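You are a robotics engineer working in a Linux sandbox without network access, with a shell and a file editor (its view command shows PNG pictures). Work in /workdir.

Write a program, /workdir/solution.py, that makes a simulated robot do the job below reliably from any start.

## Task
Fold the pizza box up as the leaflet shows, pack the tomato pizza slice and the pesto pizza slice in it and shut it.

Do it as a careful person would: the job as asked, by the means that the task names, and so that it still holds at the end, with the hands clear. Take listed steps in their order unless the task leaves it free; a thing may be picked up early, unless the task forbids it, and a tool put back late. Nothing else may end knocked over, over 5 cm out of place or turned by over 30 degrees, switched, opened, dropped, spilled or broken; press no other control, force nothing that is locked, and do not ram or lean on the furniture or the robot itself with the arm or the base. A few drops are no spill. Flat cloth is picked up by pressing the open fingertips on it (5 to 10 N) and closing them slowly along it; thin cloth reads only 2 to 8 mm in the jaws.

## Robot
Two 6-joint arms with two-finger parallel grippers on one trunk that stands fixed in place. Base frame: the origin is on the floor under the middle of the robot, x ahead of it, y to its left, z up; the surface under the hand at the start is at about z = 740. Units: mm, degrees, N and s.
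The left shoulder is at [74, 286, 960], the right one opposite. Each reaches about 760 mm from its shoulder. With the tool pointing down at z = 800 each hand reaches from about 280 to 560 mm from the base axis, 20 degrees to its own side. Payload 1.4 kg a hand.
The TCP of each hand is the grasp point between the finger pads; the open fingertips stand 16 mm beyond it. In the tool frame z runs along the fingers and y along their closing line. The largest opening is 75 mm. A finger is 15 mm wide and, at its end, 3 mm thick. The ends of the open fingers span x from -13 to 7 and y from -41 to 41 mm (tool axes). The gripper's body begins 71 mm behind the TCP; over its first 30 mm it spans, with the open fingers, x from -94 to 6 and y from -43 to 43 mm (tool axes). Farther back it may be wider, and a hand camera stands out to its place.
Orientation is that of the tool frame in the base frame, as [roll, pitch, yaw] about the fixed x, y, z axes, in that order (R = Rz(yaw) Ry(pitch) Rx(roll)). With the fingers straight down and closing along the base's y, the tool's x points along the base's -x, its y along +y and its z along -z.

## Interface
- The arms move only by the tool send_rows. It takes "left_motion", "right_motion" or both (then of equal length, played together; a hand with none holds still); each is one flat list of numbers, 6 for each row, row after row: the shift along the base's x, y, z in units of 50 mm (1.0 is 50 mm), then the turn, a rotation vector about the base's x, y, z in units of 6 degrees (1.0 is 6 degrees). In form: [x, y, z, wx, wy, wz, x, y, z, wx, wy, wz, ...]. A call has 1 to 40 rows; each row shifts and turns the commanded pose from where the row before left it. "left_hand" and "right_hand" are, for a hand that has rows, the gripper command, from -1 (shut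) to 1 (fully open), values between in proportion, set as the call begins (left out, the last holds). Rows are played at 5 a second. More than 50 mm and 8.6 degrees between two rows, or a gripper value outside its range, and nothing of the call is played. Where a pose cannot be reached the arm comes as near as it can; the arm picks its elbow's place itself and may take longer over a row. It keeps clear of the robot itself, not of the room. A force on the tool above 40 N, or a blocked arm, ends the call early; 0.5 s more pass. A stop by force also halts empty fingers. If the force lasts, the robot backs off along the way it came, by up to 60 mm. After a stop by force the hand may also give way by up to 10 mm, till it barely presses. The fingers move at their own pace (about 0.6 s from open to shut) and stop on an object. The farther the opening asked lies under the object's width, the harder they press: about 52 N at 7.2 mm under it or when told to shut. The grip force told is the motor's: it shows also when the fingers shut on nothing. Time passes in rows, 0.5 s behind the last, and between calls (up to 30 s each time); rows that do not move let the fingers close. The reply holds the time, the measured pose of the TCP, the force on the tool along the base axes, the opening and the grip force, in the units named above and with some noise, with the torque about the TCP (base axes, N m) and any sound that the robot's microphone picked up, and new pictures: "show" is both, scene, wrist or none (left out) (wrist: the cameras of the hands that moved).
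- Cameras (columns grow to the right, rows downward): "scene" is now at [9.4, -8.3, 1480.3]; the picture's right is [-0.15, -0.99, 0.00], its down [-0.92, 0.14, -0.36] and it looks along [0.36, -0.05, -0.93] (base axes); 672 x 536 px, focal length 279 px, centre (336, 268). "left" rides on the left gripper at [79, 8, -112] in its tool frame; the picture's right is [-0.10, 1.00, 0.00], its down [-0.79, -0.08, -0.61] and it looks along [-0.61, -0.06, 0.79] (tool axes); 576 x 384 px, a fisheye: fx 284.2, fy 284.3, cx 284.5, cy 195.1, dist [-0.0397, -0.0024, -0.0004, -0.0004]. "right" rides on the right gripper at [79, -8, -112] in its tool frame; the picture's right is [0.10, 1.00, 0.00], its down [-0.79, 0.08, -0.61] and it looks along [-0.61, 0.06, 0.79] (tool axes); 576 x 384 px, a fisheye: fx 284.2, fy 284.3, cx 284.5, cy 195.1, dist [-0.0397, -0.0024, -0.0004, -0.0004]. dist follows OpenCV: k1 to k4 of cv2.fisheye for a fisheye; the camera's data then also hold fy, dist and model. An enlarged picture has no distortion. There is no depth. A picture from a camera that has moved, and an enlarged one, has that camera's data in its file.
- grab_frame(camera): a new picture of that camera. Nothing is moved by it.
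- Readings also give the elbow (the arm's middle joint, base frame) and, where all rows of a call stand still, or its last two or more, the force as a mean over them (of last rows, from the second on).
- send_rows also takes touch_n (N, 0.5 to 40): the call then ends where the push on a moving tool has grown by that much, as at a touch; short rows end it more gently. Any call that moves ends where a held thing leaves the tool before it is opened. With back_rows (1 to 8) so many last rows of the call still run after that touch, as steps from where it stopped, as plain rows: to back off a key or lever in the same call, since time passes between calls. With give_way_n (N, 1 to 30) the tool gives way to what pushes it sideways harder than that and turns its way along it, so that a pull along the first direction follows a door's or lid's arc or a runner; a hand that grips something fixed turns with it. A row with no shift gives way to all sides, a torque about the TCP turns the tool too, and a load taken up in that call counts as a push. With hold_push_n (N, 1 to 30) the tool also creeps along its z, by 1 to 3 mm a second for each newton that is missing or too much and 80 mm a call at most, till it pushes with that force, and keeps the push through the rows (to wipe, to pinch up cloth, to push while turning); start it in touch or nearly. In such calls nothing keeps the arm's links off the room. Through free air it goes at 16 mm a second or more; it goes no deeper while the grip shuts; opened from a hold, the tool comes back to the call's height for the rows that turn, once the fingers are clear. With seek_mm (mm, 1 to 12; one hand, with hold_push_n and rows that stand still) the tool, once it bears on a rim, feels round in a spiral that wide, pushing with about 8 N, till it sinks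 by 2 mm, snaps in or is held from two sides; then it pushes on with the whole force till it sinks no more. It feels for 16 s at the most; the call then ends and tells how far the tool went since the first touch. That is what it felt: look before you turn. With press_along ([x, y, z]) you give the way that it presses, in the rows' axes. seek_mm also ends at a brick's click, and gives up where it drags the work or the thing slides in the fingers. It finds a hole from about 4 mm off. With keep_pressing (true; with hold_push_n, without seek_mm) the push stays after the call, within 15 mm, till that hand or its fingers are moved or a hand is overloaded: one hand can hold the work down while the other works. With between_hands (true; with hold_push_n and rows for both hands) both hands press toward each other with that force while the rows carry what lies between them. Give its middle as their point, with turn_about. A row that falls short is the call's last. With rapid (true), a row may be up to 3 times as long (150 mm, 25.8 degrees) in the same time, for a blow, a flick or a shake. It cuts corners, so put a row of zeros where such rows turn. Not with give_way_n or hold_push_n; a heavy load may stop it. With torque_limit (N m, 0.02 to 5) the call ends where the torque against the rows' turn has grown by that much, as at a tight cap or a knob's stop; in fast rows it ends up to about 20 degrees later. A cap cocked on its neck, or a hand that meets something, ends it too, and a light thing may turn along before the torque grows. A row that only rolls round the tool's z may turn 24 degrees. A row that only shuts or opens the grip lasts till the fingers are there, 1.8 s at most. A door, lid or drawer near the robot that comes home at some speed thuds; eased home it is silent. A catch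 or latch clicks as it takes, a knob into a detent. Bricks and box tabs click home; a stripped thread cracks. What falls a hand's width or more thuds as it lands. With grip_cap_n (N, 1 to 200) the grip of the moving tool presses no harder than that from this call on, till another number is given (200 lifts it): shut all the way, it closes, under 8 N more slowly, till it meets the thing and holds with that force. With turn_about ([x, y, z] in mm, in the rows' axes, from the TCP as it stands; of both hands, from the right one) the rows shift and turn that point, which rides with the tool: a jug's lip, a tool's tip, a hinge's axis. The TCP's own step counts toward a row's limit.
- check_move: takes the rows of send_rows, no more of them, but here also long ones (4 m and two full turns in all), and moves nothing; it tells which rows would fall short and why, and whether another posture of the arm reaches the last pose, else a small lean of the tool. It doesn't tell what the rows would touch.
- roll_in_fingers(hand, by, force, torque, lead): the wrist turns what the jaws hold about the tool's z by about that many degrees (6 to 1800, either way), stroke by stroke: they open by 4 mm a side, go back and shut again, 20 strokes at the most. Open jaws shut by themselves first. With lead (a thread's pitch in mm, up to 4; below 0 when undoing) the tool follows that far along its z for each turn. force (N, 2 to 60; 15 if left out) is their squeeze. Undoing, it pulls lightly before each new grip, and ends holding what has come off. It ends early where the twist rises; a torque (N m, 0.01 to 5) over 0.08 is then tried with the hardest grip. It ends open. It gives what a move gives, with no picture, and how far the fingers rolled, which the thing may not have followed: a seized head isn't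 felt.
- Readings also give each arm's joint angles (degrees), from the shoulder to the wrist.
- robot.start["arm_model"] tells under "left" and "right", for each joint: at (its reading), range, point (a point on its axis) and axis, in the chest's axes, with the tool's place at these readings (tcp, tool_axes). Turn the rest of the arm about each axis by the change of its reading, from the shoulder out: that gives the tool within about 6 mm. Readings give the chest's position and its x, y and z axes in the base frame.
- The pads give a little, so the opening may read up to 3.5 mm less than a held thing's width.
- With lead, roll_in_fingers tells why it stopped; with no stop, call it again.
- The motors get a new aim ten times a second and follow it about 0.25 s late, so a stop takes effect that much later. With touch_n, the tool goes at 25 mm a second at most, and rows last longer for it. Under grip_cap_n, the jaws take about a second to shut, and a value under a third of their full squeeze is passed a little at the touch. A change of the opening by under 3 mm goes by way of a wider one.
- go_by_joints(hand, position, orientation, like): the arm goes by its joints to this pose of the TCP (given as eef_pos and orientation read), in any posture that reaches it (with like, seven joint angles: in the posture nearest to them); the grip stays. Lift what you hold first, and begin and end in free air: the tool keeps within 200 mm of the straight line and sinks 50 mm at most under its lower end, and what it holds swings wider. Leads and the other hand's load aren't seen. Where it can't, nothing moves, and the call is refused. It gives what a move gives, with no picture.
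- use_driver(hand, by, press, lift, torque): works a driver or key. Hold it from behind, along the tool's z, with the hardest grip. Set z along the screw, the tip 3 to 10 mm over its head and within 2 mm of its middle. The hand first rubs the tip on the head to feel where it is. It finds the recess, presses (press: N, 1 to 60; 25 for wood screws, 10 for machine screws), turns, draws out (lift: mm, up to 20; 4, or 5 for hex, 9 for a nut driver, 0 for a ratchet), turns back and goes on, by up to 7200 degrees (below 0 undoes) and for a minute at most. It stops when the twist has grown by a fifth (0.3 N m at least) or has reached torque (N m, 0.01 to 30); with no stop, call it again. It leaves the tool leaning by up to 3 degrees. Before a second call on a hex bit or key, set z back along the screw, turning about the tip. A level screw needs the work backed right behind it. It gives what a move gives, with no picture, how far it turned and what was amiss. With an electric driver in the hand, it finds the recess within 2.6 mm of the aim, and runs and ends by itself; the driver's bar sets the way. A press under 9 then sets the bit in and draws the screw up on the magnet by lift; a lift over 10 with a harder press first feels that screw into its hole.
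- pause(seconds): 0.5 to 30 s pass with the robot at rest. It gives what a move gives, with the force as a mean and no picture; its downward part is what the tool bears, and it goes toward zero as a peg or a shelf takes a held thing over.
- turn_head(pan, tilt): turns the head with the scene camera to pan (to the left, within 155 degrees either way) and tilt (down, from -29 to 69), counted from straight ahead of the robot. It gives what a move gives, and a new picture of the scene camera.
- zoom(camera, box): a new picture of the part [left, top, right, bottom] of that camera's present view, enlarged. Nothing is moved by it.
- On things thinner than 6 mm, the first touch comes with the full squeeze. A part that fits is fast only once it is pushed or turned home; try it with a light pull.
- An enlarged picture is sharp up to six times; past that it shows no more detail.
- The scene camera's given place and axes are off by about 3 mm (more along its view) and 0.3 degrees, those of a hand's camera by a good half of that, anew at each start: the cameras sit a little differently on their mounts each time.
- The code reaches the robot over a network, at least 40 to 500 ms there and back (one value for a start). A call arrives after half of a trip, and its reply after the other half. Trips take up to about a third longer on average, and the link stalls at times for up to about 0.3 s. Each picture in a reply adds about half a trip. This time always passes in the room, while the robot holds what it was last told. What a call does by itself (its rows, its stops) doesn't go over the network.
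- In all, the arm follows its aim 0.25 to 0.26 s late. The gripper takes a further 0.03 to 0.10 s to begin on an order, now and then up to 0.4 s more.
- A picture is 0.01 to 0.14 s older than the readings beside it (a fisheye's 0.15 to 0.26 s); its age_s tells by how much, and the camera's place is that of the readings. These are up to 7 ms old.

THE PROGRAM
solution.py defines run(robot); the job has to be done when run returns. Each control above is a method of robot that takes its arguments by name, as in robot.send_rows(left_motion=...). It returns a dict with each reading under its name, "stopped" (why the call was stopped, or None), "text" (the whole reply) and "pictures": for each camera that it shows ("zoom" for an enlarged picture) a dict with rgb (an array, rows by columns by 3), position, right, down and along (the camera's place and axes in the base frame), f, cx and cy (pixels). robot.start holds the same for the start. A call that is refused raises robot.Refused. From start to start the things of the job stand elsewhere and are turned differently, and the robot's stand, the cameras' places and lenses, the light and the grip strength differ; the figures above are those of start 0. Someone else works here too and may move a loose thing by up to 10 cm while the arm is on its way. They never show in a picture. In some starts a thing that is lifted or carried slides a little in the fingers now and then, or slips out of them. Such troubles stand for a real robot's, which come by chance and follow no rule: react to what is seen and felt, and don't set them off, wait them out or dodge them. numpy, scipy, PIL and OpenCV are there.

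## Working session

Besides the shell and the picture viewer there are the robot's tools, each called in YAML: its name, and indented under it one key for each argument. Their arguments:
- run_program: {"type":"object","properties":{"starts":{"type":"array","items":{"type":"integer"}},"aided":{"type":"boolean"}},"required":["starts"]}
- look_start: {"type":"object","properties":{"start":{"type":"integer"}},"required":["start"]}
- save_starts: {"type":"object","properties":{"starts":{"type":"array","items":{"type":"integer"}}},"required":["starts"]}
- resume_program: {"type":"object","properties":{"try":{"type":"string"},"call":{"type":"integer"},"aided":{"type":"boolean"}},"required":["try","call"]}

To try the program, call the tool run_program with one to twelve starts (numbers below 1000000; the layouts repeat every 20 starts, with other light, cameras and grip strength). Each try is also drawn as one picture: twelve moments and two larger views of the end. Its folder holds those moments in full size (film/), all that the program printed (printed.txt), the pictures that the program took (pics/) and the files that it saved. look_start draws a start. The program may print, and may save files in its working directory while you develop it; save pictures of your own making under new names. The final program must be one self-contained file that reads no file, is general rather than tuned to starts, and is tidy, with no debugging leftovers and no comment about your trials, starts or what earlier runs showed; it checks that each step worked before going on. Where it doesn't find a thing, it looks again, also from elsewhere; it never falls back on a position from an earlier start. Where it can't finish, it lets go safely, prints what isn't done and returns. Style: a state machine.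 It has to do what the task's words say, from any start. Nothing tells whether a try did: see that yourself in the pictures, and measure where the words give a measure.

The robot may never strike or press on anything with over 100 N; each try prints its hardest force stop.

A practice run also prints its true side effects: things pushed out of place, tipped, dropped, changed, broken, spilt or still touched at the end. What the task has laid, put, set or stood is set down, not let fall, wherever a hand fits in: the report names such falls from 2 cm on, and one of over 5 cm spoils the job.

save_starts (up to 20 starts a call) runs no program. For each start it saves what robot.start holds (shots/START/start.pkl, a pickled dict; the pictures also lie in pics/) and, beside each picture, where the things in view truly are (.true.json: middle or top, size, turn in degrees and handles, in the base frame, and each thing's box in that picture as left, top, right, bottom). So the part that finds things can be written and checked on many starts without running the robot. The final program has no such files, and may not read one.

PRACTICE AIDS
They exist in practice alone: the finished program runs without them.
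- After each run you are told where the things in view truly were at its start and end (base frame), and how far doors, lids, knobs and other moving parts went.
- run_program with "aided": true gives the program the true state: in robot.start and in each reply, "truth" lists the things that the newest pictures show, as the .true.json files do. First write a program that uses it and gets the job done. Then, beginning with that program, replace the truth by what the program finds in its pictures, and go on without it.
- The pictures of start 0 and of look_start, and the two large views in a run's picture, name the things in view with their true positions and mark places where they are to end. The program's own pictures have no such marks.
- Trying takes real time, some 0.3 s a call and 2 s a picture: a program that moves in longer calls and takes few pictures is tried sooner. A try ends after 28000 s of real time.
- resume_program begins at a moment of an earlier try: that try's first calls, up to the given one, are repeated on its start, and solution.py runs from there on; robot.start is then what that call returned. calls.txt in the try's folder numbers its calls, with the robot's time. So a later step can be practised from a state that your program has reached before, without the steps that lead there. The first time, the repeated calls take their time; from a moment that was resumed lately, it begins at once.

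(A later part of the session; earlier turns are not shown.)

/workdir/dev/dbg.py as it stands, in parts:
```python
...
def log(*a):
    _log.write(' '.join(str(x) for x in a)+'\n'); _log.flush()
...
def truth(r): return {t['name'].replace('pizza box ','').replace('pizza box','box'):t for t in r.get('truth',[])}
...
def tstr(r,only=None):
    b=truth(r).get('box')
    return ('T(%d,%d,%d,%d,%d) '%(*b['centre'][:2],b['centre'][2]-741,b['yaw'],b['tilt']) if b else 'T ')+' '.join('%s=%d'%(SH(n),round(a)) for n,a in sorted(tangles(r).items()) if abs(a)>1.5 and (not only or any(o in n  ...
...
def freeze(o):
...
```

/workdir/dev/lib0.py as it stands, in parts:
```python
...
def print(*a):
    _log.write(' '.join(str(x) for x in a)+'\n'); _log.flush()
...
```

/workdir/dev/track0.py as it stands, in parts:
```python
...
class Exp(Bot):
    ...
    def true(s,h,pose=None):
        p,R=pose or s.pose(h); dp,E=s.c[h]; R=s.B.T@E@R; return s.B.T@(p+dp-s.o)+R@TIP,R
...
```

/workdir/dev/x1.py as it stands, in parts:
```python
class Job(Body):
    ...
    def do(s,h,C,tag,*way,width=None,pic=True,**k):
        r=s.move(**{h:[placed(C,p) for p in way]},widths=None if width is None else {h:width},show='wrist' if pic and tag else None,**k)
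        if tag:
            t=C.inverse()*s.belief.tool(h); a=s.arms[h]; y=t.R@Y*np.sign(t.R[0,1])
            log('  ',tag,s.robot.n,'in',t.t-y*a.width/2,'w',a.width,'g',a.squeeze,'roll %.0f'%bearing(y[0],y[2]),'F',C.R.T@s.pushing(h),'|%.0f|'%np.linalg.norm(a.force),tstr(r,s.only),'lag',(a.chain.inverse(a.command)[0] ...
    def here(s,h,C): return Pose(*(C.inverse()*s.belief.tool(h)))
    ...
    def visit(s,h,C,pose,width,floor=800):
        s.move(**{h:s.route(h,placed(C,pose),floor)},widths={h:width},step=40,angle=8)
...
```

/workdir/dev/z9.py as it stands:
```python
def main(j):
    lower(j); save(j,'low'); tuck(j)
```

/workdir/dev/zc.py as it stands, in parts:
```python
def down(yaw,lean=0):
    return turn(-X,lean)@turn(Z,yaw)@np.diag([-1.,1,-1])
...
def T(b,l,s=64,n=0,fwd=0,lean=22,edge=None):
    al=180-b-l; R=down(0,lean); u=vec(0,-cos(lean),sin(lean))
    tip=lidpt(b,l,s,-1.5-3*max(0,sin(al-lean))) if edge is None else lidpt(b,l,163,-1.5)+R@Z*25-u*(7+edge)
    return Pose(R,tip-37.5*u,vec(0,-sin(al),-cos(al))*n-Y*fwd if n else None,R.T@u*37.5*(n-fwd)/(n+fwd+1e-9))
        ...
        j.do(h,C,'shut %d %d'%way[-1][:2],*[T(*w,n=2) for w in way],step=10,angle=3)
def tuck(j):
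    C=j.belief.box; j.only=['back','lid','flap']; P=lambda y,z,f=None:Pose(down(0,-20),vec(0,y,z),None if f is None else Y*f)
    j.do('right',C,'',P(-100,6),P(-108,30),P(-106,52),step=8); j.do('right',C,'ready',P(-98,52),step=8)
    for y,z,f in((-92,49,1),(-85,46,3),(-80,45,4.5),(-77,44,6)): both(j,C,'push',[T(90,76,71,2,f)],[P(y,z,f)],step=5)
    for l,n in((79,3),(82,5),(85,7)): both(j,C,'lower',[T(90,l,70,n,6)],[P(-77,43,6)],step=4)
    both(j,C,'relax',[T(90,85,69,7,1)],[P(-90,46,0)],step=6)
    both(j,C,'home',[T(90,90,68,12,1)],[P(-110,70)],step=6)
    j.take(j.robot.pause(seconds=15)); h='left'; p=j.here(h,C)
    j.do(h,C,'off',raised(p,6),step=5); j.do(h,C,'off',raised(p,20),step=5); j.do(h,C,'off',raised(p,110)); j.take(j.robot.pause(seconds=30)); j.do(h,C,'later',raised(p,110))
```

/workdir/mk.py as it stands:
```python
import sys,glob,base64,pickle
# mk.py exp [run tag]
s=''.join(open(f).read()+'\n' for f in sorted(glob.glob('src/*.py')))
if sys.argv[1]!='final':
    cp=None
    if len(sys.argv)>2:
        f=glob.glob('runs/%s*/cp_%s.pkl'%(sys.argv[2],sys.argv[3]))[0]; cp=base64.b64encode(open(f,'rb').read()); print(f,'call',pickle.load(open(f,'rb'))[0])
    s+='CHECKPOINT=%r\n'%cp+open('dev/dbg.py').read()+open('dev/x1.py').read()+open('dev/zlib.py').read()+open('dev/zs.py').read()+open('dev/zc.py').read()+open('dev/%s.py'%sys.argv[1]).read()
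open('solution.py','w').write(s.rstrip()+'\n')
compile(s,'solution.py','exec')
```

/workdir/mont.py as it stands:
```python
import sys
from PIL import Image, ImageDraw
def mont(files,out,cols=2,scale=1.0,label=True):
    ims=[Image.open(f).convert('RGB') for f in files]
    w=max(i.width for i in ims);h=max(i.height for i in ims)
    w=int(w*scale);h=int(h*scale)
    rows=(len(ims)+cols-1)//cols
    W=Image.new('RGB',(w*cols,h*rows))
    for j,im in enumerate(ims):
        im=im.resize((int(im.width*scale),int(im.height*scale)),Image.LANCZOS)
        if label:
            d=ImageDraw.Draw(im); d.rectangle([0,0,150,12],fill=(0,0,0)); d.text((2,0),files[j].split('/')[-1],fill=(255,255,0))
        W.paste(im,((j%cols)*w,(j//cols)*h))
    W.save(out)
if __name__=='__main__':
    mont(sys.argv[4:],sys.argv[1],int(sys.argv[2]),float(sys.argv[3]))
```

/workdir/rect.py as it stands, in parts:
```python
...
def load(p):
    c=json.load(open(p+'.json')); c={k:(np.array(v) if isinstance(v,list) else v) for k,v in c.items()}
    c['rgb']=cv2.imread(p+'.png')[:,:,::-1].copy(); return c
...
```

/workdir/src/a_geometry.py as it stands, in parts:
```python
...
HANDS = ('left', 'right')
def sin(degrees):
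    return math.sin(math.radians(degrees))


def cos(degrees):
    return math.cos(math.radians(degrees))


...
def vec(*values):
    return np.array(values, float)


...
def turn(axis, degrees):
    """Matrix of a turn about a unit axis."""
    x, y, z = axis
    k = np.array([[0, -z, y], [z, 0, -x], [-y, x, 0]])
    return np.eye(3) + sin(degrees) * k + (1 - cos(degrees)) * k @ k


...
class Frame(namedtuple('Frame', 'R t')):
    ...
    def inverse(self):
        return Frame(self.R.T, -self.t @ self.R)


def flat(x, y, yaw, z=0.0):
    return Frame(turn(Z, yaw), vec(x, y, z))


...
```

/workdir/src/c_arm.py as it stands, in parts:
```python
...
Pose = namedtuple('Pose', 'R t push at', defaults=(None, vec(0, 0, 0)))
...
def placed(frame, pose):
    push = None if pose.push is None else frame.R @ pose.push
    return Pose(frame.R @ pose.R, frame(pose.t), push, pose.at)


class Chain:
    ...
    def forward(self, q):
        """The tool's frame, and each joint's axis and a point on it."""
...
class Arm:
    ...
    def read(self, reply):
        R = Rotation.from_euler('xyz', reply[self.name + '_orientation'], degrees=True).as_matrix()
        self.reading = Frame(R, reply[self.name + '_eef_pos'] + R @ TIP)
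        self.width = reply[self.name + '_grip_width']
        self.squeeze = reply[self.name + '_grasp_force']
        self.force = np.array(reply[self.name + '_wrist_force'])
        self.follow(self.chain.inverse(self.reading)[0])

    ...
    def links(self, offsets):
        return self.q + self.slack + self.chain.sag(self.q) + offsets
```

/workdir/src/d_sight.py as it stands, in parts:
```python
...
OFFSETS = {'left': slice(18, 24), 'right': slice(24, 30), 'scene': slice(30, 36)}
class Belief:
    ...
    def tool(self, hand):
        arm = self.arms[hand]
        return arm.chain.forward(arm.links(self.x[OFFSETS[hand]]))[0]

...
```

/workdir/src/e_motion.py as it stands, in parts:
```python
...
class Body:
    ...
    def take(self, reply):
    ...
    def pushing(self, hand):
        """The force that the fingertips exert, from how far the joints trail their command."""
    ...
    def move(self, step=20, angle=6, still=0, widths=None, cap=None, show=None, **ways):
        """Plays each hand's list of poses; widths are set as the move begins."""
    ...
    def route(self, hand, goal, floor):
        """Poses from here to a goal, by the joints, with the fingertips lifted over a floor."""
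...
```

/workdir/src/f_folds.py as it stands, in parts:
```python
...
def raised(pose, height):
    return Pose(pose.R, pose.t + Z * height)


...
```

```bash
cd /workdir; sh S 1 200 | tail -42 | sed 's/ lag .*//'
```

```text
=== runs/063_start6
   stop 499 in [ -0.1 -94.3  -6.1] w 0.3 g 39.5 roll -89 F [ -0.4  -0.2 -10.7] |13| T(349,103,0,-1,0) back=37 flap=57 wing+=98 wing-=91
   behind 502 in [  1.9 344.1  75. ] w 75.0 g 0.2 roll 89 F [-0.5  0.2 -3.8] |2| T(349,103,0,-1,0) flap=57 wing+=98 wing-=91
   up 503 in [  4.  142.7 171.7] w 75.0 g 0.0 roll -87 F [-0.1 -0.7 -2. ] |1| T(349,101,0,-2,0) back=70 flap=57 lid=5 wing+=98 wing-=91
   shut 90 20 504 in [  3.4  65.9 107.9] w 74.9 g 0.0 roll -89 F [-0.3 -2.4 -6.1] |3| T(349,101,1,-2,0) back=91 flap=57 lid=16 wing+=98 wing-=91
   shut 90 40 505 in [ 3.1 48.4 95.5] w 75.0 g 0.0 roll -89 F [-0.3 -2.2 -6. ] |4| T(349,101,0,-2,0) back=91 flap=57 lid=34 wing+=98 wing-=91
   shut 90 60 506 in [ 3.7 32.1 78.8] w 75.0 g 0.0 roll -89 F [-0.2 -1.4 -5.9] |2| T(349,101,0,-2,0) back=91 flap=57 lid=54 wing+=98 wing-=91
   shut 90 76 507 in [ 4.  24.2 61.9] w 75.0 g 0.1 roll -88 F [-0.  -0.9 -5.9] |1| T(349,101,0,-2,0) back=91 flap=57 lid=70 wing+=98 wing-=91
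== checkpoint low call 507
   ready 509 in [   1.6 -100.    51.8] w 0.3 g 39.7 roll 90 F [-0.5  0.5 -0.5] |3| T(349,101,0,-2,0) back=91 flap=57 lid=70
   push 510 L [ 2.4 53.4 45.2] [-0.2 -2.4 -5.8] R [  1.7 -93.8  49.8] [-0.2  1.7 -0.6] T(348,99,0,-2,0) back=91 flap=59 lid=71
   push 511 L [ 2.1 46.4 47.2] [-0.1 -3.7 -5.8] R [  1.1 -84.6  47.8] [-0.4  3.7 -1. ] T(348,96,0,-1,0) back=91 flap=80 lid=69
   push 512 L [ 2.2 42.  49.1] [-0.1 -4.6 -5.9] R [  1.7 -74.1  47.6] [-0.3  4.1 -0.1] T(348,93,0,-1,0) back=91 flap=105 lid=68
   push 513 L [ 2.5 37.3 51. ] [-0.1 -5.2 -5.7] R [  2.7 -69.3  49.6] [-0.4  5.5 -0.7] T(349,92,0,-1,0) back=90 flap=114 lid=68
   lower 514 L [ 2.5 37.4 50.5] [ 0.2 -6.1 -8.1] R [  2.6 -69.5  49.6] [-0.4  5.8 -1.1] T(349,92,0,-1,0) back=90 flap=114 lid=68
   lower 515 L [ 2.2 37.6 50. ] [  0.3  -7.1 -11.9] R [  2.6 -69.5  49.5] [-0.4  5.8 -1.1] T(349,92,0,-1,0) back=90 flap=114 lid=68
   lower 516 L [ 2.7 38.8 48.4] [  0.4  -7.8 -15.6] R [  2.6 -69.7  49.4] [-0.4  5.8 -1.1] T(349,92,0,-1,0) back=90 flap=114 lid=68
   relax 517 L [ 2.9 44.4 42. ] [  0.2  -2.  -13.9] R [  2.3 -89.   38.8] [-0.7 -0.3  2.7] T(349,92,0,-1,0) back=83 flap=79 lid=80
   home 518 L [ 3.6 48.1 27.2] [ -0.1   0.5 -15.2] R [   2.9 -111.1   71. ] [-0.6  0.3  0.6] T(348,92,0,-2,0) back=85 flap=39 lid=90
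   off 520 in [ 5.3 10.7 53. ] w 74.8 g 0.0 roll -87 F [ 0.2 -0.8 -2.7] |1| T(349,90,0,-2,0) back=85 flap=50 lid=83
   off 521 in [ 5.1 10.7 65.3] w 74.8 g 0.0 roll -86 F [ 0.1 -0.8 -2.4] |1| T(349,86,0,-2,0) back=81 flap=50 lid=76
   off 522 in [  4.6  10.6 155.6] w 74.8 g 0.2 roll -86 F [ 0.1 -0.8 -2.5] |1| T(348,63,0,-3,0) back=57 flap=50 lid=59
   later 524 in [  5.4  10.5 156.1] w 74.8 g 0.1 roll -86 F [ 0.  -0.9 -2.7] |1| T(348,63,0,-3,0) back=57 flap=50 lid=59
== checkpoint end call 524
```

```bash
cd /workdir && python3 - <<'EOF'
s=open('dev/zc.py').read()
s=s[:s.index("def tuck(")]+'''def exact(j,C,tag,tries=3,**ways):
    ways={h:[placed(C,p) for p in w] for h,w in ways.items()}; trim=j.__dict__.setdefault('trim',{h:np.zeros(6) for h in HANDS})
    def trimmed(h,p):
        ch=j.arms[h].chain; return Pose(*ch.forward(ch.inverse(p)[0]+trim[h])[0],0*Z)
    for i in range(tries):
        r=j.move(**{h:[trimmed(h,p) for p in (w if i==0 else w[-1:])] for h,w in ways.items()},step=6,angle=3)
        errs={h:np.linalg.norm(w[-1].t-j.belief.tool(h).t) for h,w in ways.items()}
        if max(errs.values())<1.5: break
        if i<tries-1:
          for h,w in ways.items():
            a=j.arms[h]; trim[h]=trim[h]+np.clip(a.chain.inverse(w[-1])[0]-a.links(j.belief.x[OFFSETS[h]]),-2,2)*(errs[h]>1)
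    I=C.inverse(); log('  ',tag,j.robot.n,i,{h[0]:(I*j.belief.tool(h)).t-I(w[-1].t) for h,w in ways.items()},'FL',C.R.T@j.pushing('left'),'FR',C.R.T@j.pushing('right'),tstr(r,j.only))
def tuck(j):
    C=j.belief.box; j.only=['back','lid','flap']; P=lambda y,z:Pose(down(0,-20),vec(0,y,z))
    L=lambda y,z,lean:Pose(down(0,lean),vec(0,y-37.5*cos(lean),z+37.5*sin(lean)))
    exact(j,C,'rear',left=[L(97,21,28)]); exact(j,C,'back',left=[L(89,21,28)])
    j.do('right',C,'',P(-100,6),P(-108,30),P(-106,52),step=8); exact(j,C,'ready',right=[P(-98,52)])
    exact(j,C,'push',left=[L(88,21,28)],right=[P(-85,46),P(-76,44)])
    exact(j,C,'lower',left=[L(88,22,20)],right=[P(-77,43)])
    j.move(right=[placed(C,p) for p in (P(-90,48),P(-110,70))],step=8)
    exact(j,C,'home',left=[L(88,22,13)]); j.trim['left']*=0
    j.take(j.robot.pause(seconds=15)); h='left'; p=j.here(h,C); q=Pose(p.R,p.t+vec(0,8,4))
    j.do(h,C,'off',q,step=3); j.do(h,C,'off',raised(q,20),step=5); j.do(h,C,'off',raised(q,60),Pose(q.R,q.t+vec(0,100,110))); j.take(j.robot.pause(seconds=30)); j.do(h,C,'later')
'''
open('dev/zc.py','w').write(s)
open('dev/z9.py','w').write('''def main(j):
    tuck(j)
''')
EOF
python3 mk.py z9 063 low
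```

```text
runs/063_start6/cp_low.pkl call 507
```

resume_program:
  try: "063_start6"
  call: 507
  aided: true

```text
start 6: the program ran to its end; ended at 1517 s after 26 calls; force stops 0; side effects: none; picture: runs/064_start6/film.png
truly, at the start (base frame, mm): pizza box middle [356.0, 120.0, 741.0], turned 1.0 degrees; tomato pizza slice middle [458.0, -245.0, 763.0], turned -113.0 degrees; pizza box inside top [356.0, 122.0, 743.0], turned 1.0 degrees; pesto pizza slice middle [547.0, -290.0, 763.0], turned -120.0 degrees; pizza box lid flap middle [352.0, 421.0, 741.0], turned to 0.0 degrees (shut 90.0, open 0.0); pizza box lid middle [353.0, 326.0, 741.0], turned to 0.0 degrees (shut 90.0, open 0.0); pizza box right lid wing middle [444.0, 330.0, 741.0], turned to 0.0 degrees (shut 90.0, open 0.0); pizza box left lid wing middle [262.0, 327.0, 741.0], turned to 0.0 degrees (shut 90.0, open 0.0); slim beaker middle [400.0, -790.0, 796.0], turned -90.0 degrees; pizza box back wall middle [354.0, 226.0, 741.0], turned to -0.0 degrees (shut 90.0, open 0.0); pizza box right back ear middle [454.0, 226.0, 741.0], turned to 0.0 degrees (shut 90.0, open 0.0); beaker ring middle [256.0, -839.0, 748.0], turned -82.0 degrees; pizza box left back ear middle [255.0, 223.0, 741.0], turned to 0.0 degrees (shut 90.0, open 0.0); spacer tube middle [430.0, -900.0, 790.0], turned -90.0 degrees; leaflet middle [656.0, 231.0, 873.0], turned -80.0 degrees; serving board middle [502.0, -267.0, 746.0], turned -116.0 degrees
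truly, at the end (base frame, mm): pizza box middle [354.0, 62.0, 741.0], turned -1.0 degrees; tomato pizza slice middle [458.0, -245.0, 763.0], turned -113.0 degrees; pizza box inside top [354.0, 63.0, 743.0], turned -1.0 degrees; pesto pizza slice middle [547.0, -290.0, 763.0], turned -120.0 degrees; pizza box wall top middle [352.0, -22.0, 779.0], turned to 89.3 degrees (shut 90.0, open 0.0); pizza box inner wall middle [353.0, -18.0, 760.0], turned to 89.6 degrees (shut 90.0, open 0.0); pizza box front wall middle [352.0, -25.0, 760.0], turned to 89.2 degrees (shut 90.0, open 0.0); pizza box left front ear middle [293.0, -21.0, 760.0], turned to 89.4 degrees (shut 90.0, open 0.0); pizza box left side middle [272.0, 63.0, 760.0], turned to 88.7 degrees (shut 90.0, open 0.0); pizza box lid middle [355.0, 149.0, 850.0], turned to 52.7 degrees (shut 90.0, open 0.0); pizza box right side middle [436.0, 60.0, 760.0], turned to 89.0 degrees (shut 90.0, open 0.0); pizza box lid flap middle [355.0, 114.0, 935.0], turned to 44.6 degrees (shut 90.0, open 0.0); pizza box right lid wing middle [430.0, 133.0, 848.0], turned to 98.4 degrees (shut 90.0, open 0.0); pizza box left lid wing middle [278.0, 136.0, 848.0], turned to 90.6 degrees (shut 90.0, open 0.0); pizza box left back ear middle [294.0, 146.0, 760.0], turned to 88.2 degrees (shut 90.0, open 0.0); pizza box back wall middle [355.0, 160.0, 756.0], turned to 52.9 degrees (shut 90.0, open 0.0)
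truly, parts that move: pizza box lid flap turns from 90 (shut) to 0 (open) degrees: 0 at the start, 0 to 98 on the way, 44.6 at the end; pizza box lid turns from 90 (shut) to 0 (open) degrees: 0 at the start, -0.4 to 86.6 on the way, 52.7 at the end; pizza box right lid wing turns from 90 (shut) to 0 (open) degrees: 0 at the start, 0 to 98.5 on the way, 98.4 at the end; pizza box left lid wing turns from 90 (shut) to 0 (open) degrees: 0 at the start, 0 to 90.6 on the way, 90.6 at the end; pizza box back wall turns from 90 (shut) to 0 (open) degrees: -0 at the start, -0 to 90.8 on the way, 52.9 at the end; pizza box right back ear turns from 90 (shut) to 0 (open) degrees: 0 at the start, 0 to 90.3 on the way, 88.8 at the end; pizza box left back ear turns from 90 (shut) to 0 (open) degrees: 0 at the start, 0 to 90.2 on the way, 88.2 at the end; pizza box right side turns from 90 (shut) to 0 (open) degrees: 89 at the start, 89 to 89 on the way, 89 at the end
```

```bash
cd /workdir; sh S 1 260 | tail -42 | sed 's/ lag .*//; s/array//g'
```

```text
=== runs/064_start6
   rear 510 2 {'l': ([ 2.3, -0.8,  1.5])} FL [-0.4 -0.6 -6.1] FR [ -0.3  -0.2 -10.6] T(348,102,0,-2,0) back=90 flap=57 lid=72
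   back 513 2 {'l': ([-0.7,  1.1, -2.1])} FL [-0.4 -2.3 -4.3] FR [ -0.3  -0.2 -10.6] T(347,101,0,-1,0) back=91 flap=57 lid=76
   ready 517 2 {'r': ([ 1.1, -0.7, -0.2])} FL [-0.3 -2.2 -4.3] FR [-0.6  1.2 -1.5] T(347,101,0,-1,0) back=91 flap=59 lid=76
   push 520 2 {'l': ([-1.5,  0.4, -0.9]), 'r': ([-2.3,  0.6, -2.6])} FL [-0.1 -2.4 -3.4] FR [0.  3.1 0.8] T(346,103,0,-2,0) back=89 flap=94 lid=77
   lower 523 2 {'l': ([-2.6, -4.1,  4.6]), 'r': ([-1.3, -2. , -4.6])} FL [  0.8  -4.1 -14. ] FR [-0.   2.   4.2] T(347,100,0,-2,0) back=91 flap=96 lid=77
   home 527 2 {'l': ([ 4. , -1.8,  2.8])} FL [ -0.7  -1.9 -14.1] FR [-0.3  0.2  0.9] T(352,98,0,-2,0) back=91 flap=30 lid=86
   off 529 in [ 5.2 17.3 51.1] w 74.8 g 0.0 roll -89 F [ 0.3  0.5 -1.4] |1| T(353,99,0,-2,0) back=84 flap=44 lid=85
   off 530 in [ 5.1 18.4 70.5] w 74.8 g 0.1 roll -89 F [ 0.2  0.6 -0.8] |1| T(353,91,0,-2,0) back=80 flap=45 lid=73
   off 531 in [  6.7 120.6 161. ] w 74.8 g 0.0 roll -89 F [ 0.1 -0.2 -2.2] |2| T(354,62,0,-1,0) back=53 flap=45 lid=53
   later 533 in [  7.5 120.9 161.5] w 74.8 g 0.1 roll -89 F [-0.  -0.3 -2.8] |1| T(354,62,0,-1,0) back=53 flap=45 lid=53
== checkpoint end call 533
```

```bash
cd /workdir && python3 - <<'EOF'
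s=open('dev/zc.py').read()
s=s.replace("right=[P(-85,46),P(-76,44)])","right=[P(-85,47),P(-69,46)])").replace("right=[P(-77,43)])","right=[P(-72,45)],tries=2)")
open('dev/zc.py','w').write(s)
EOF
python3 mk.py z9 063 low
```

```text
runs/063_start6/cp_low.pkl call 507
```

resume_program:
  try: "063_start6"
  call: 507
  aided: true

```text
start 6: the program ran to its end; ended at 1517 s after 25 calls; force stops 0; side effects: none; picture: runs/065_start6/film.png
truly, at the start (base frame, mm): pizza box middle [356.0, 120.0, 741.0], turned 1.0 degrees; tomato pizza slice middle [458.0, -245.0, 763.0], turned -113.0 degrees; pizza box inside top [356.0, 122.0, 743.0], turned 1.0 degrees; pesto pizza slice middle [547.0, -290.0, 763.0], turned -120.0 degrees; pizza box lid flap middle [352.0, 421.0, 741.0], turned to 0.0 degrees (shut 90.0, open 0.0); pizza box lid middle [353.0, 326.0, 741.0], turned to 0.0 degrees (shut 90.0, open 0.0); pizza box right lid wing middle [444.0, 330.0, 741.0], turned to 0.0 degrees (shut 90.0, open 0.0); pizza box left lid wing middle [262.0, 327.0, 741.0], turned to 0.0 degrees (shut 90.0, open 0.0); slim beaker middle [400.0, -790.0, 796.0], turned -90.0 degrees; pizza box back wall middle [354.0, 226.0, 741.0], turned to -0.0 degrees (shut 90.0, open 0.0); pizza box right back ear middle [454.0, 226.0, 741.0], turned to 0.0 degrees (shut 90.0, open 0.0); beaker ring middle [256.0, -839.0, 748.0], turned -82.0 degrees; pizza box left back ear middle [255.0, 223.0, 741.0], turned to 0.0 degrees (shut 90.0, open 0.0); spacer tube middle [430.0, -900.0, 790.0], turned -90.0 degrees; leaflet middle [656.0, 231.0, 873.0], turned -80.0 degrees; serving board middle [502.0, -267.0, 746.0], turned -116.0 degrees
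truly, at the end (base frame, mm): pizza box middle [353.0, 61.0, 741.0], turned -1.0 degrees; tomato pizza slice middle [458.0, -245.0, 763.0], turned -113.0 degrees; pizza box inside top [353.0, 63.0, 743.0], turned -1.0 degrees; pesto pizza slice middle [547.0, -290.0, 763.0], turned -120.0 degrees; pizza box wall top middle [351.0, -22.0, 779.0], turned to 89.3 degrees (shut 90.0, open 0.0); pizza box inner wall middle [351.0, -18.0, 760.0], turned to 89.6 degrees (shut 90.0, open 0.0); pizza box front wall middle [351.0, -26.0, 760.0], turned to 89.2 degrees (shut 90.0, open 0.0); pizza box left front ear middle [292.0, -21.0, 760.0], turned to 89.4 degrees (shut 90.0, open 0.0); pizza box lid middle [354.0, 149.0, 850.0], turned to 52.3 degrees (shut 90.0, open 0.0); pizza box left side middle [271.0, 63.0, 760.0], turned to 88.7 degrees (shut 90.0, open 0.0); pizza box right side middle [435.0, 60.0, 760.0], turned to 89.0 degrees (shut 90.0, open 0.0); pizza box lid flap middle [354.0, 115.0, 934.0], turned to 49.3 degrees (shut 90.0, open 0.0); pizza box right lid wing middle [429.0, 134.0, 849.0], turned to 98.4 degrees (shut 90.0, open 0.0); pizza box left lid wing middle [277.0, 136.0, 849.0], turned to 90.6 degrees (shut 90.0, open 0.0); pizza box back wall middle [355.0, 159.0, 756.0], turned to 52.8 degrees (shut 90.0, open 0.0); pizza box left back ear middle [294.0, 146.0, 760.0], turned to 88.3 degrees (shut 90.0, open 0.0)
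truly, parts that move: pizza box lid flap turns from 90 (shut) to 0 (open) degrees: 0 at the start, 0 to 108.9 on the way, 49.3 at the end; pizza box lid turns from 90 (shut) to 0 (open) degrees: 0 at the start, 0 to 86 on the way, 52.3 at the end; pizza box right lid wing turns from 90 (shut) to 0 (open) degrees: 0 at the start, 0 to 98.5 on the way, 98.4 at the end; pizza box left lid wing turns from 90 (shut) to 0 (open) degrees: 0 at the start, 0 to 90.6 on the way, 90.6 at the end; pizza box back wall turns from 90 (shut) to 0 (open) degrees: -0 at the start, -0 to 90.7 on the way, 52.8 at the end; pizza box right back ear turns from 90 (shut) to 0 (open) degrees: 0 at the start, 0 to 90.2 on the way, 88 at the end; pizza box left back ear turns from 90 (shut) to 0 (open) degrees: 0 at the start, 0 to 90.2 on the way, 88.3 at the end; pizza box front wall turns from 90 (shut) to 0 (open) degrees: 89.2 at the start, 89.2 to 89.2 on the way, 89.2 at the end
```

```bash
cd /workdir; sh S 1 260 | tail -42 | sed 's/ lag .*//; s/array//g'
```

```text
=== runs/065_start6
   rear 510 2 {'l': ([ 2.5, -1.3,  1.9])} FL [-0.3 -0.6 -6.1] FR [ -0.3  -0.2 -10.6] T(348,102,0,-2,0) back=90 flap=57 lid=72
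   back 513 2 {'l': ([-1.9,  1.4, -2.7])} FL [-0.3 -1.9 -3.2] FR [ -0.3  -0.2 -10.6] T(347,101,0,-1,0) back=91 flap=57 lid=76
   ready 517 2 {'r': ([ 0.8, -1.3, -1.8])} FL [-0.4 -1.6 -3.6] FR [-0.6  1.2 -0.6] T(346,100,0,-1,0) back=91 flap=58 lid=75
   push 520 2 {'l': ([-1.9,  0.6,  0.4]), 'r': ([-3.1,  0.6, -1.5])} FL [ 0.2 -2.5 -4.2] FR [-0.   3.9  0.8] T(346,103,0,-2,0) back=89 flap=105 lid=77
   lower 522 1 {'l': ([-2.4, -4. ,  6.3]), 'r': ([-2.2,  0.2, -4.2])} FL [  0.4  -4.5 -13.3] FR [0.1 2.5 3.5] T(347,100,0,-2,0) back=91 flap=109 lid=76
   home 526 2 {'l': ([ 1.6, -5.6,  2.2])} FL [ -0.   -0.2 -10.4] FR [-0.4  0.   1.6] T(350,95,0,-2,0) back=91 flap=37 lid=86
   off 528 in [ 4.7 85.9 31.3] w 74.8 g 0.1 roll 89 F [ 0.1  0.5 -1.8] |1| T(353,97,0,-2,0) back=86 flap=49 lid=84
   off 529 in [ 3.8 87.1 50. ] w 74.8 g 0.0 roll 88 F [ 0.1  0.5 -1.6] |1| T(352,89,0,-2,0) back=81 flap=49 lid=73
   off 530 in [  4.8 189.  141.2] w 74.8 g 0.1 roll 89 F [ 0.1  0.  -1.7] |2| T(353,61,0,-1,0) back=53 flap=49 lid=52
   later 532 in [  5.5 189.4 141.6] w 74.8 g 0.0 roll 89 F [-0.1 -0.2 -2.5] |0| T(353,61,0,-1,0) back=53 flap=49 lid=52
== checkpoint end call 532
```

```bash
cd /workdir && python3 - <<'EOF'
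s=open('dev/zc.py').read()
s=s.replace("return Pose(*ch.forward(ch.inverse(p)[0]+trim[h])[0],0*Z)","return Pose(*ch.forward(ch.inverse(p)[0]+trim[h])[0],0*Z if p.push is None else p.push,p.at)")
a=s.index("    exact(j,C,'push'"); b=s.index("    j.take(j.robot.pause(seconds=15)); h='left'; p=j.here(h,C); q=")
s=s[:a]+'''    exact(j,C,'push',left=[L(88,21,28)],right=[P(-85,48),P(-72,48)])
    D=lambda lean,n:L(88,22,lean)._replace(push=-Z*n,at=down(0,lean).T@vec(0,-cos(lean),sin(lean))*37.5)
    exact(j,C,'lower',left=[D(23,6)],right=[P(-73,45)],tries=1)
    exact(j,C,'lower',left=[D(20,12)],right=[P(-73,45)],tries=1)
    exact(j,C,'lower',left=[D(20,18)],right=[P(-73,45)],tries=1)
    exact(j,C,'out',left=[D(18,10)],right=[P(-90,48),P(-110,70)],tries=1)
    exact(j,C,'home',left=[D(13,8)],tries=1); j.trim['left']*=0
'''+s[b:]
open('dev/zc.py','w').write(s)
EOF
python3 mk.py z9 063 low
```

```text
runs/063_start6/cp_low.pkl call 507
```

resume_program:
  try: "063_start6"
  call: 507
  aided: true

```text
start 6: the program ran to its end; ended at 1515 s after 24 calls; force stops 0; side effects: none; picture: runs/066_start6/film.png
truly, at the start (base frame, mm): pizza box middle [356.0, 120.0, 741.0], turned 1.0 degrees; tomato pizza slice middle [458.0, -245.0, 763.0], turned -113.0 degrees; pizza box inside top [356.0, 122.0, 743.0], turned 1.0 degrees; pesto pizza slice middle [547.0, -290.0, 763.0], turned -120.0 degrees; pizza box lid flap middle [352.0, 421.0, 741.0], turned to 0.0 degrees (shut 90.0, open 0.0); pizza box lid middle [353.0, 326.0, 741.0], turned to 0.0 degrees (shut 90.0, open 0.0); pizza box right lid wing middle [444.0, 330.0, 741.0], turned to 0.0 degrees (shut 90.0, open 0.0); pizza box left lid wing middle [262.0, 327.0, 741.0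], turned to 0.0 degrees (shut 90.0, open 0.0); slim beaker middle [400.0, -790.0, 796.0], turned -90.0 degrees; pizza box back wall middle [354.0, 226.0, 741.0], turned to -0.0 degrees (shut 90.0, open 0.0); pizza box right back ear middle [454.0, 226.0, 741.0], turned to 0.0 degrees (shut 90.0, open 0.0); beaker ring middle [256.0, -839.0, 748.0], turned -82.0 degrees; pizza box left back ear middle [255.0, 223.0, 741.0], turned to 0.0 degrees (shut 90.0, open 0.0); spacer tube middle [430.0, -900.0, 790.0], turned -90.0 degrees; leaflet middle [656.0, 231.0, 873.0], turned -80.0 degrees; serving board middle [502.0, -267.0, 746.0], turned -116.0 degrees
truly, at the end (base frame, mm): pizza box middle [346.0, 107.0, 741.0], turned -2.0 degrees; tomato pizza slice middle [458.0, -245.0, 763.0], turned -113.0 degrees; pizza box inside top [346.0, 108.0, 743.0], turned -2.0 degrees; pesto pizza slice middle [547.0, -290.0, 763.0], turned -120.0 degrees; pizza box wall top middle [344.0, 23.0, 779.0], turned to 89.3 degrees (shut 90.0, open 0.0); pizza box front wall middle [344.0, 20.0, 760.0], turned to 89.2 degrees (shut 90.0, open 0.0); pizza box inner wall middle [344.0, 27.0, 760.0], turned to 89.6 degrees (shut 90.0, open 0.0); pizza box lid flap middle [344.0, 31.0, 758.0], turned to 83.9 degrees (shut 90.0, open 0.0); pizza box left front ear middle [285.0, 25.0, 760.0], turned to 89.4 degrees (shut 90.0, open 0.0); pizza box lid middle [346.0, 114.0, 775.0], turned to 95.4 degrees (shut 90.0, open 0.0); pizza box right side middle [428.0, 104.0, 760.0], turned to 89.5 degrees (shut 90.0, open 0.0); pizza box left side middle [265.0, 109.0, 760.0], turned to 89.5 degrees (shut 90.0, open 0.0); pizza box left lid wing middle [270.0, 114.0, 761.0], turned to 90.6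 degrees (shut 90.0, open 0.0); pizza box back wall middle [349.0, 194.0, 760.0], turned to 86.9 degrees (shut 90.0, open 0.0); pizza box left back ear middle [288.0, 192.0, 760.0], turned to 89.2 degrees (shut 90.0, open 0.0); leaflet middle [656.0, 231.0, 873.0], turned -80.0 degrees
truly, parts that move: pizza box lid flap turns from 90 (shut) to 0 (open) degrees: 0 at the start, 0 to 103.5 on the way, 83.9 at the end; pizza box lid turns from 90 (shut) to 0 (open) degrees: 0 at the start, 0 to 95.4 on the way, 95.4 at the end; pizza box right lid wing turns from 90 (shut) to 0 (open) degrees: 0 at the start, 0 to 98.5 on the way, 98 at the end; pizza box left lid wing turns from 90 (shut) to 0 (open) degrees: 0 at the start, 0 to 90.6 on the way, 90.6 at the end; pizza box back wall turns from 90 (shut) to 0 (open) degrees: -0 at the start, -0 to 90.7 on the way, 86.9 at the end; pizza box right back ear turns from 90 (shut) to 0 (open) degrees: 0 at the start, 0 to 91.3 on the way, 89.2 at the end; pizza box left back ear turns from 90 (shut) to 0 (open) degrees: 0 at the start, 0 to 91.6 on the way, 89.2 at the end; pizza box front wall turns from 90 (shut) to 0 (open) degrees: 89.2 at the start, 89.2 to 89.2 on the way, 89.2 at the end
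```

```bash
cd /workdir; sh S 1 260 | tail -42 | sed 's/ lag .*//; s/array//g'
```

```text
=== runs/066_start6
   rear 510 2 {'l': ([ 2.3, -0.8,  1.5])} FL [-0.4 -0.6 -6.1] FR [ -0.3  -0.2 -10.6] T(348,102,0,-2,0) back=90 flap=57 lid=72
   back 513 2 {'l': ([-0.7,  1.1, -2.1])} FL [-0.4 -2.3 -4.3] FR [ -0.3  -0.2 -10.6] T(347,101,0,-1,0) back=91 flap=57 lid=76
   ready 517 2 {'r': ([ 1.2, -0.9, -1. ])} FL [-0.3 -2.2 -4.3] FR [-0.6  1.  -0.9] T(347,101,0,-1,0) back=91 flap=59 lid=76
   push 520 2 {'l': ([-1.8, -0.1,  0. ]), 'r': ([-1.7, -1.2, -4. ])} FL [-0.2 -2.9 -4.6] FR [-0.6  3.5  1.2] T(347,102,0,-2,0) back=89 flap=102 lid=76
   lower 521 0 {'l': ([-3.1, -1. ,  1. ]), 'r': ([-1.5,  0. , -2.4])} FL [ -0.5  -2.8 -14.3] FR [-0.7  3.4  1.6] T(347,102,0,-2,0) back=91 flap=104 lid=76
   lower 522 0 {'l': ([ -2.1,   8.1, -11.2]), 'r': ([-1. ,  9.1,  2.4])} FL [ -0.6  -0.1 -12. ] FR [-0.3  2.2 -0.8] T(346,106,0,-2,0) back=88 be-=92 flap=85 lid=95
   lower 523 0 {'l': ([ -3.1,   7.3, -11.7]), 'r': ([-0.6,  9.5,  2.4])} FL [ -0.7   1.  -18. ] FR [-0.3  2.  -0.6] T(346,106,0,-2,0) back=87 flap=84 lid=95
   out 524 0 {'l': ([-3.7,  6.2, -8.8]), 'r': ([ 1.2, 19.8,  4.7])} FL [ -0.7  -0.8 -11.4] FR [-0.1  0.4  0.4] T(346,106,0,-2,0) back=87 flap=84 lid=95
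   home 525 0 {'l': ([-2.7,  9.2, -2.9])} FL [ -0.6  -1.5 -12.6] FR [-0.2  0.5  0.3] T(346,106,0,-2,0) back=88 flap=85 lid=94
   off 527 in [ 1.4 30.9 42. ] w 74.9 g 0.1 roll -87 F [ 0.   0.4 -1.4] |1| T(346,107,0,-2,0) back=87 flap=84 lid=95
   off 528 in [ 1.3 31.9 62. ] w 74.9 g 0.1 roll -88 F [ 0.1  0.1 -2. ] |1| T(346,107,0,-2,0) back=87 flap=84 lid=95
   off 529 in [  0.5 131.3 153.8] w 74.9 g 0.0 roll -88 F [ 0.  -0.2 -1.7] |1| T(346,107,0,-2,0) back=87 flap=84 lid=95
   later 531 in [  1.  131.5 154. ] w 74.9 g 0.1 roll -88 F [-0.1 -0.3 -2.2] |1| T(346,107,0,-2,0) back=87 flap=84 lid=95
== checkpoint end call 531
```

```bash
cd /workdir && python3 - <<'EOF'
import json,glob
for s in range(20):
    T={}
    for f in glob.glob('shots/%d/pics/*.true.json'%s):
        for t in json.load(open(f))['things']: T[t['name']]=t
    g=lambda n:('%4d,%4d,%4d'%(*T[n]['centre'][:2],T[n]['yaw'])) if n in T else '-'
    other=[(n,[int(v) for v in t['centre']]) for n,t in T.items() if 'pizza' not in n and n not in('leaflet','serving board') and 'centre' in t and t['centre'][1]>-600]
    print(s,'box',g('pizza box'),'| board',g('serving board'),'| tom',g('tomato pizza slice'),'| pes',g('pesto pizza slice'),'| leaf',g('leaflet'),other)
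print(T['leaflet'],T['serving board'])
EOF
python3 mont.py m.png 3 0.75 shots/{0,3,8,12,14,18}/pics/000_scene.png
```

```text
0 box  281,  36,  28 | board  357,-255, 174 | tom  362,-205, 177 | pes  352,-305, 170 | leaf - []
1 box  470, 170,  14 | board - | tom  509,-116, 141 | pes  442,-190, 134 | leaf - []
2 box  384, 166,  21 | board  280,-142, 114 | tom  326,-122, 117 | pes  234,-162, 110 | leaf - []
3 box  326,  73,  32 | board - | tom  554,-265,  76 | pes  458,-235,  69 | leaf - []
4 box  445, 216,   2 | board  358,-133,-157 | tom  338, -87,-154 | pes  377,-179,-161 | leaf - []
5 box  324, 276,  33 | board  377,-133, -60 | tom  334,-157, -57 | pes  421,-108, -64 | leaf - []
6 box  356, 120,   1 | board  502,-267,-116 | tom  458,-245,-113 | pes  547,-290,-120 | leaf  656, 231, -80 []
7 box  251,  49, -23 | board  297,-283,  14 | tom  309,-332,  17 | pes  286,-235,  10 | leaf - []
8 box  290, 194,  49 | board - | tom  433,-151,-104 | pes  529,-180,-111 | leaf - []
9 box  283, 131,  10 | board  320,-173,-144 | tom  291,-133,-141 | pes  350,-214,-148 | leaf - []
10 box  303,  47, -16 | board  310,-261,  90 | tom  360,-261,  93 | pes  260,-262,  86 | leaf - []
11 box  311, 158,  20 | board - | tom  493,-206, 104 | pes  395,-224,  97 | leaf - []
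12 box  413, 233, -30 | board - | tom  512,-158,-128 | pes  587,-223,-135 | leaf - []
13 box  392, 174,  14 | board - | tom  507,-149, 128 | pes  425,-206, 121 | leaf - []
14 box  363, 202, -16 | board - | tom  617,-100,  61 | pes  532, -48,  54 | leaf - []
15 box  342, 265,  -7 | board - | tom  589, -79,  75 | pes  494, -47,  68 | leaf - []
16 box  410, 166,  -8 | board - | tom  579,-154,  41 | pes  518, -75,  34 | leaf - []
17 box  401, 150,  -3 | board - | tom  472,-193, 101 | pes  373,-207,  94 | leaf - []
18 box  452,  62, -13 | board  451,-223,  89 | tom  501,-224,  92 | pes  401,-222,  85 | leaf - []
19 box  341, 104, -22 | board - | tom  489,-169,-129 | pes  563,-236,-136 | leaf - []Traceback (most recent call last):
  File "<stdin>", line 9, in <module>
KeyError: 'leaflet'
```

View /workdir/m.png

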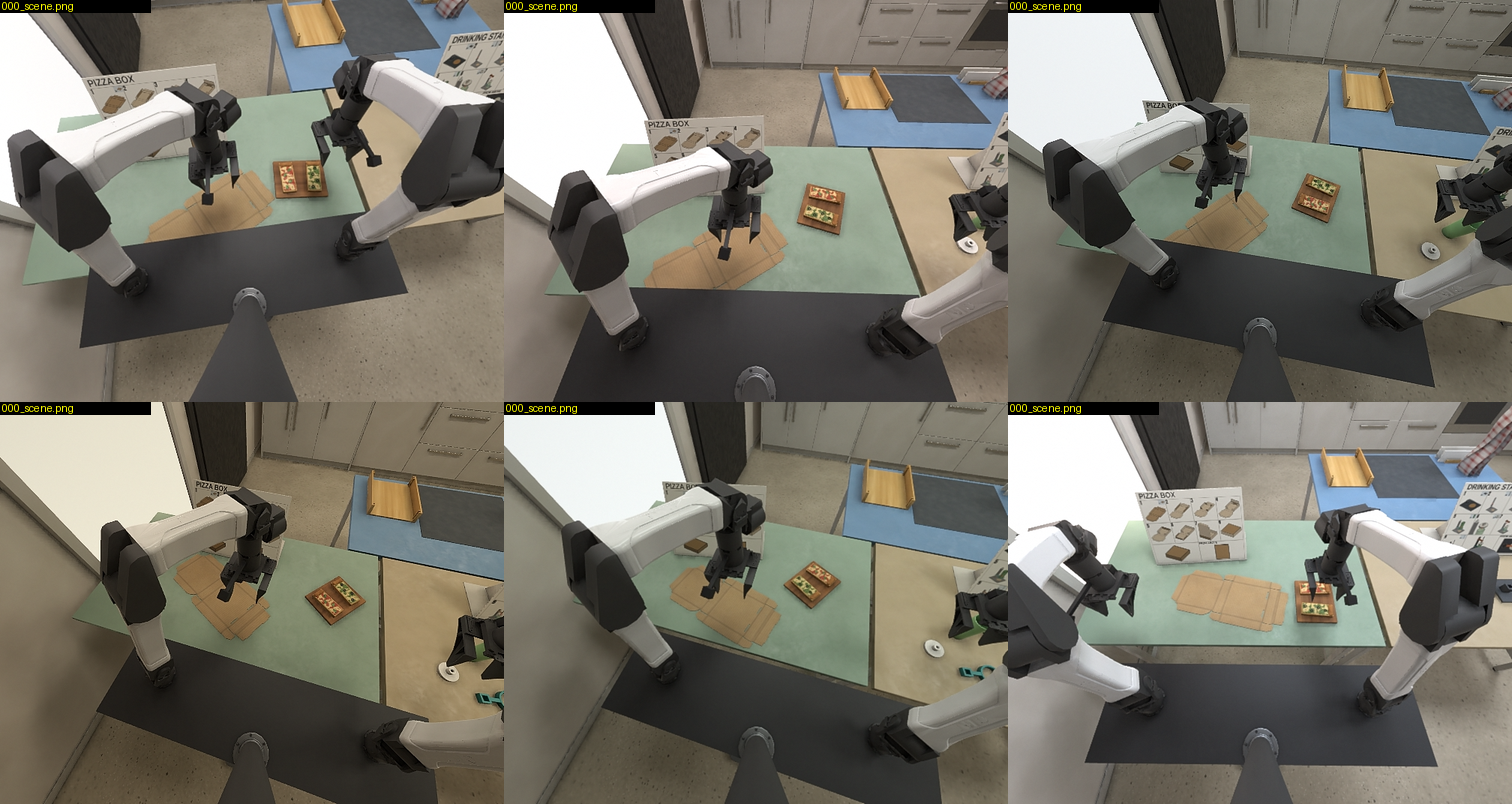

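```bash
cd /workdir && cat > dev/zv.py <<'EOF'
def keep(j,tag,r):
    pickle.dump(dict(pictures=r['pictures'],truth=r.get('truth'),job=freeze({k:v for k,v in j.__dict__.items() if k in('arms','belief')})),open('v_%s.pkl'%tag,'wb'))
def main(j):
    ways={h:j.route(h,Pose(turn(Z,sg*35)@np.diag([-1.,1,-1]),vec(230,sg*500,960)),900) for h,sg in(('left',1),('right',-1))}
    j.move(step=45,angle=8,**ways); r=j.take(j.robot.turn_head(pan=0,tilt=62)); keep(j,'scene',r); T=truth(r); h='right'; ch=j.arms[h].chain
    log({n:(t['centre'],t['yaw'],t.get('size')) for n,t in T.items() if n in('leaflet','serving board')})
    for k,n in enumerate(('tomato pizza slice','pesto pizza slice')):
        S=flat(*T[n]['centre'][:2],T[n]['yaw'],752)
        P=lambda o,z:Pose(turn(Z,o[0])@turn(Y,o[1])@np.diag([-1.,1,-1]),vec(0,0,z+7*abs(sin(o[1]))))
        m,o=max((min(10,*(ch.inverse(placed(S,P(o,z)))[1] for z in(2,70)))-abs(o[1])*.1,o) for o in itertools.product((0,180),(0,-15,15,-30,30))); log(n,m,o)
        j.visit(h,S,P(o,70),75,830); keep(j,'hover%d'%k,j.move(show='wrist',right=[]))
        j.move(right=[placed(S,P(o,32))],step=12); keep(j,'low%d'%k,j.move(show='wrist',right=[]))
    j.only=None; j.do(h,S,'down',P(o,3),step=8,pic=False); j.do(h,S,'grip',P(o,3),width=0,cap=12,still=4,pic=False); j.do(h,S,'up',P(o,20),step=8,pic=False)
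    r=j.move(show='wrist',right=[placed(S,P(o,55))],step=12,still=2); keep(j,'held',r); log(truth(r).get(n))
    j.do(h,S,'down',P(o,2),step=8,pic=False); j.do(h,S,'open',P(o,2),width=62,still=2,pic=False); j.do(h,S,'up',P(o,60),step=12,pic=False)
EOF
python3 mk.py zv
```

```text
(no output)
```

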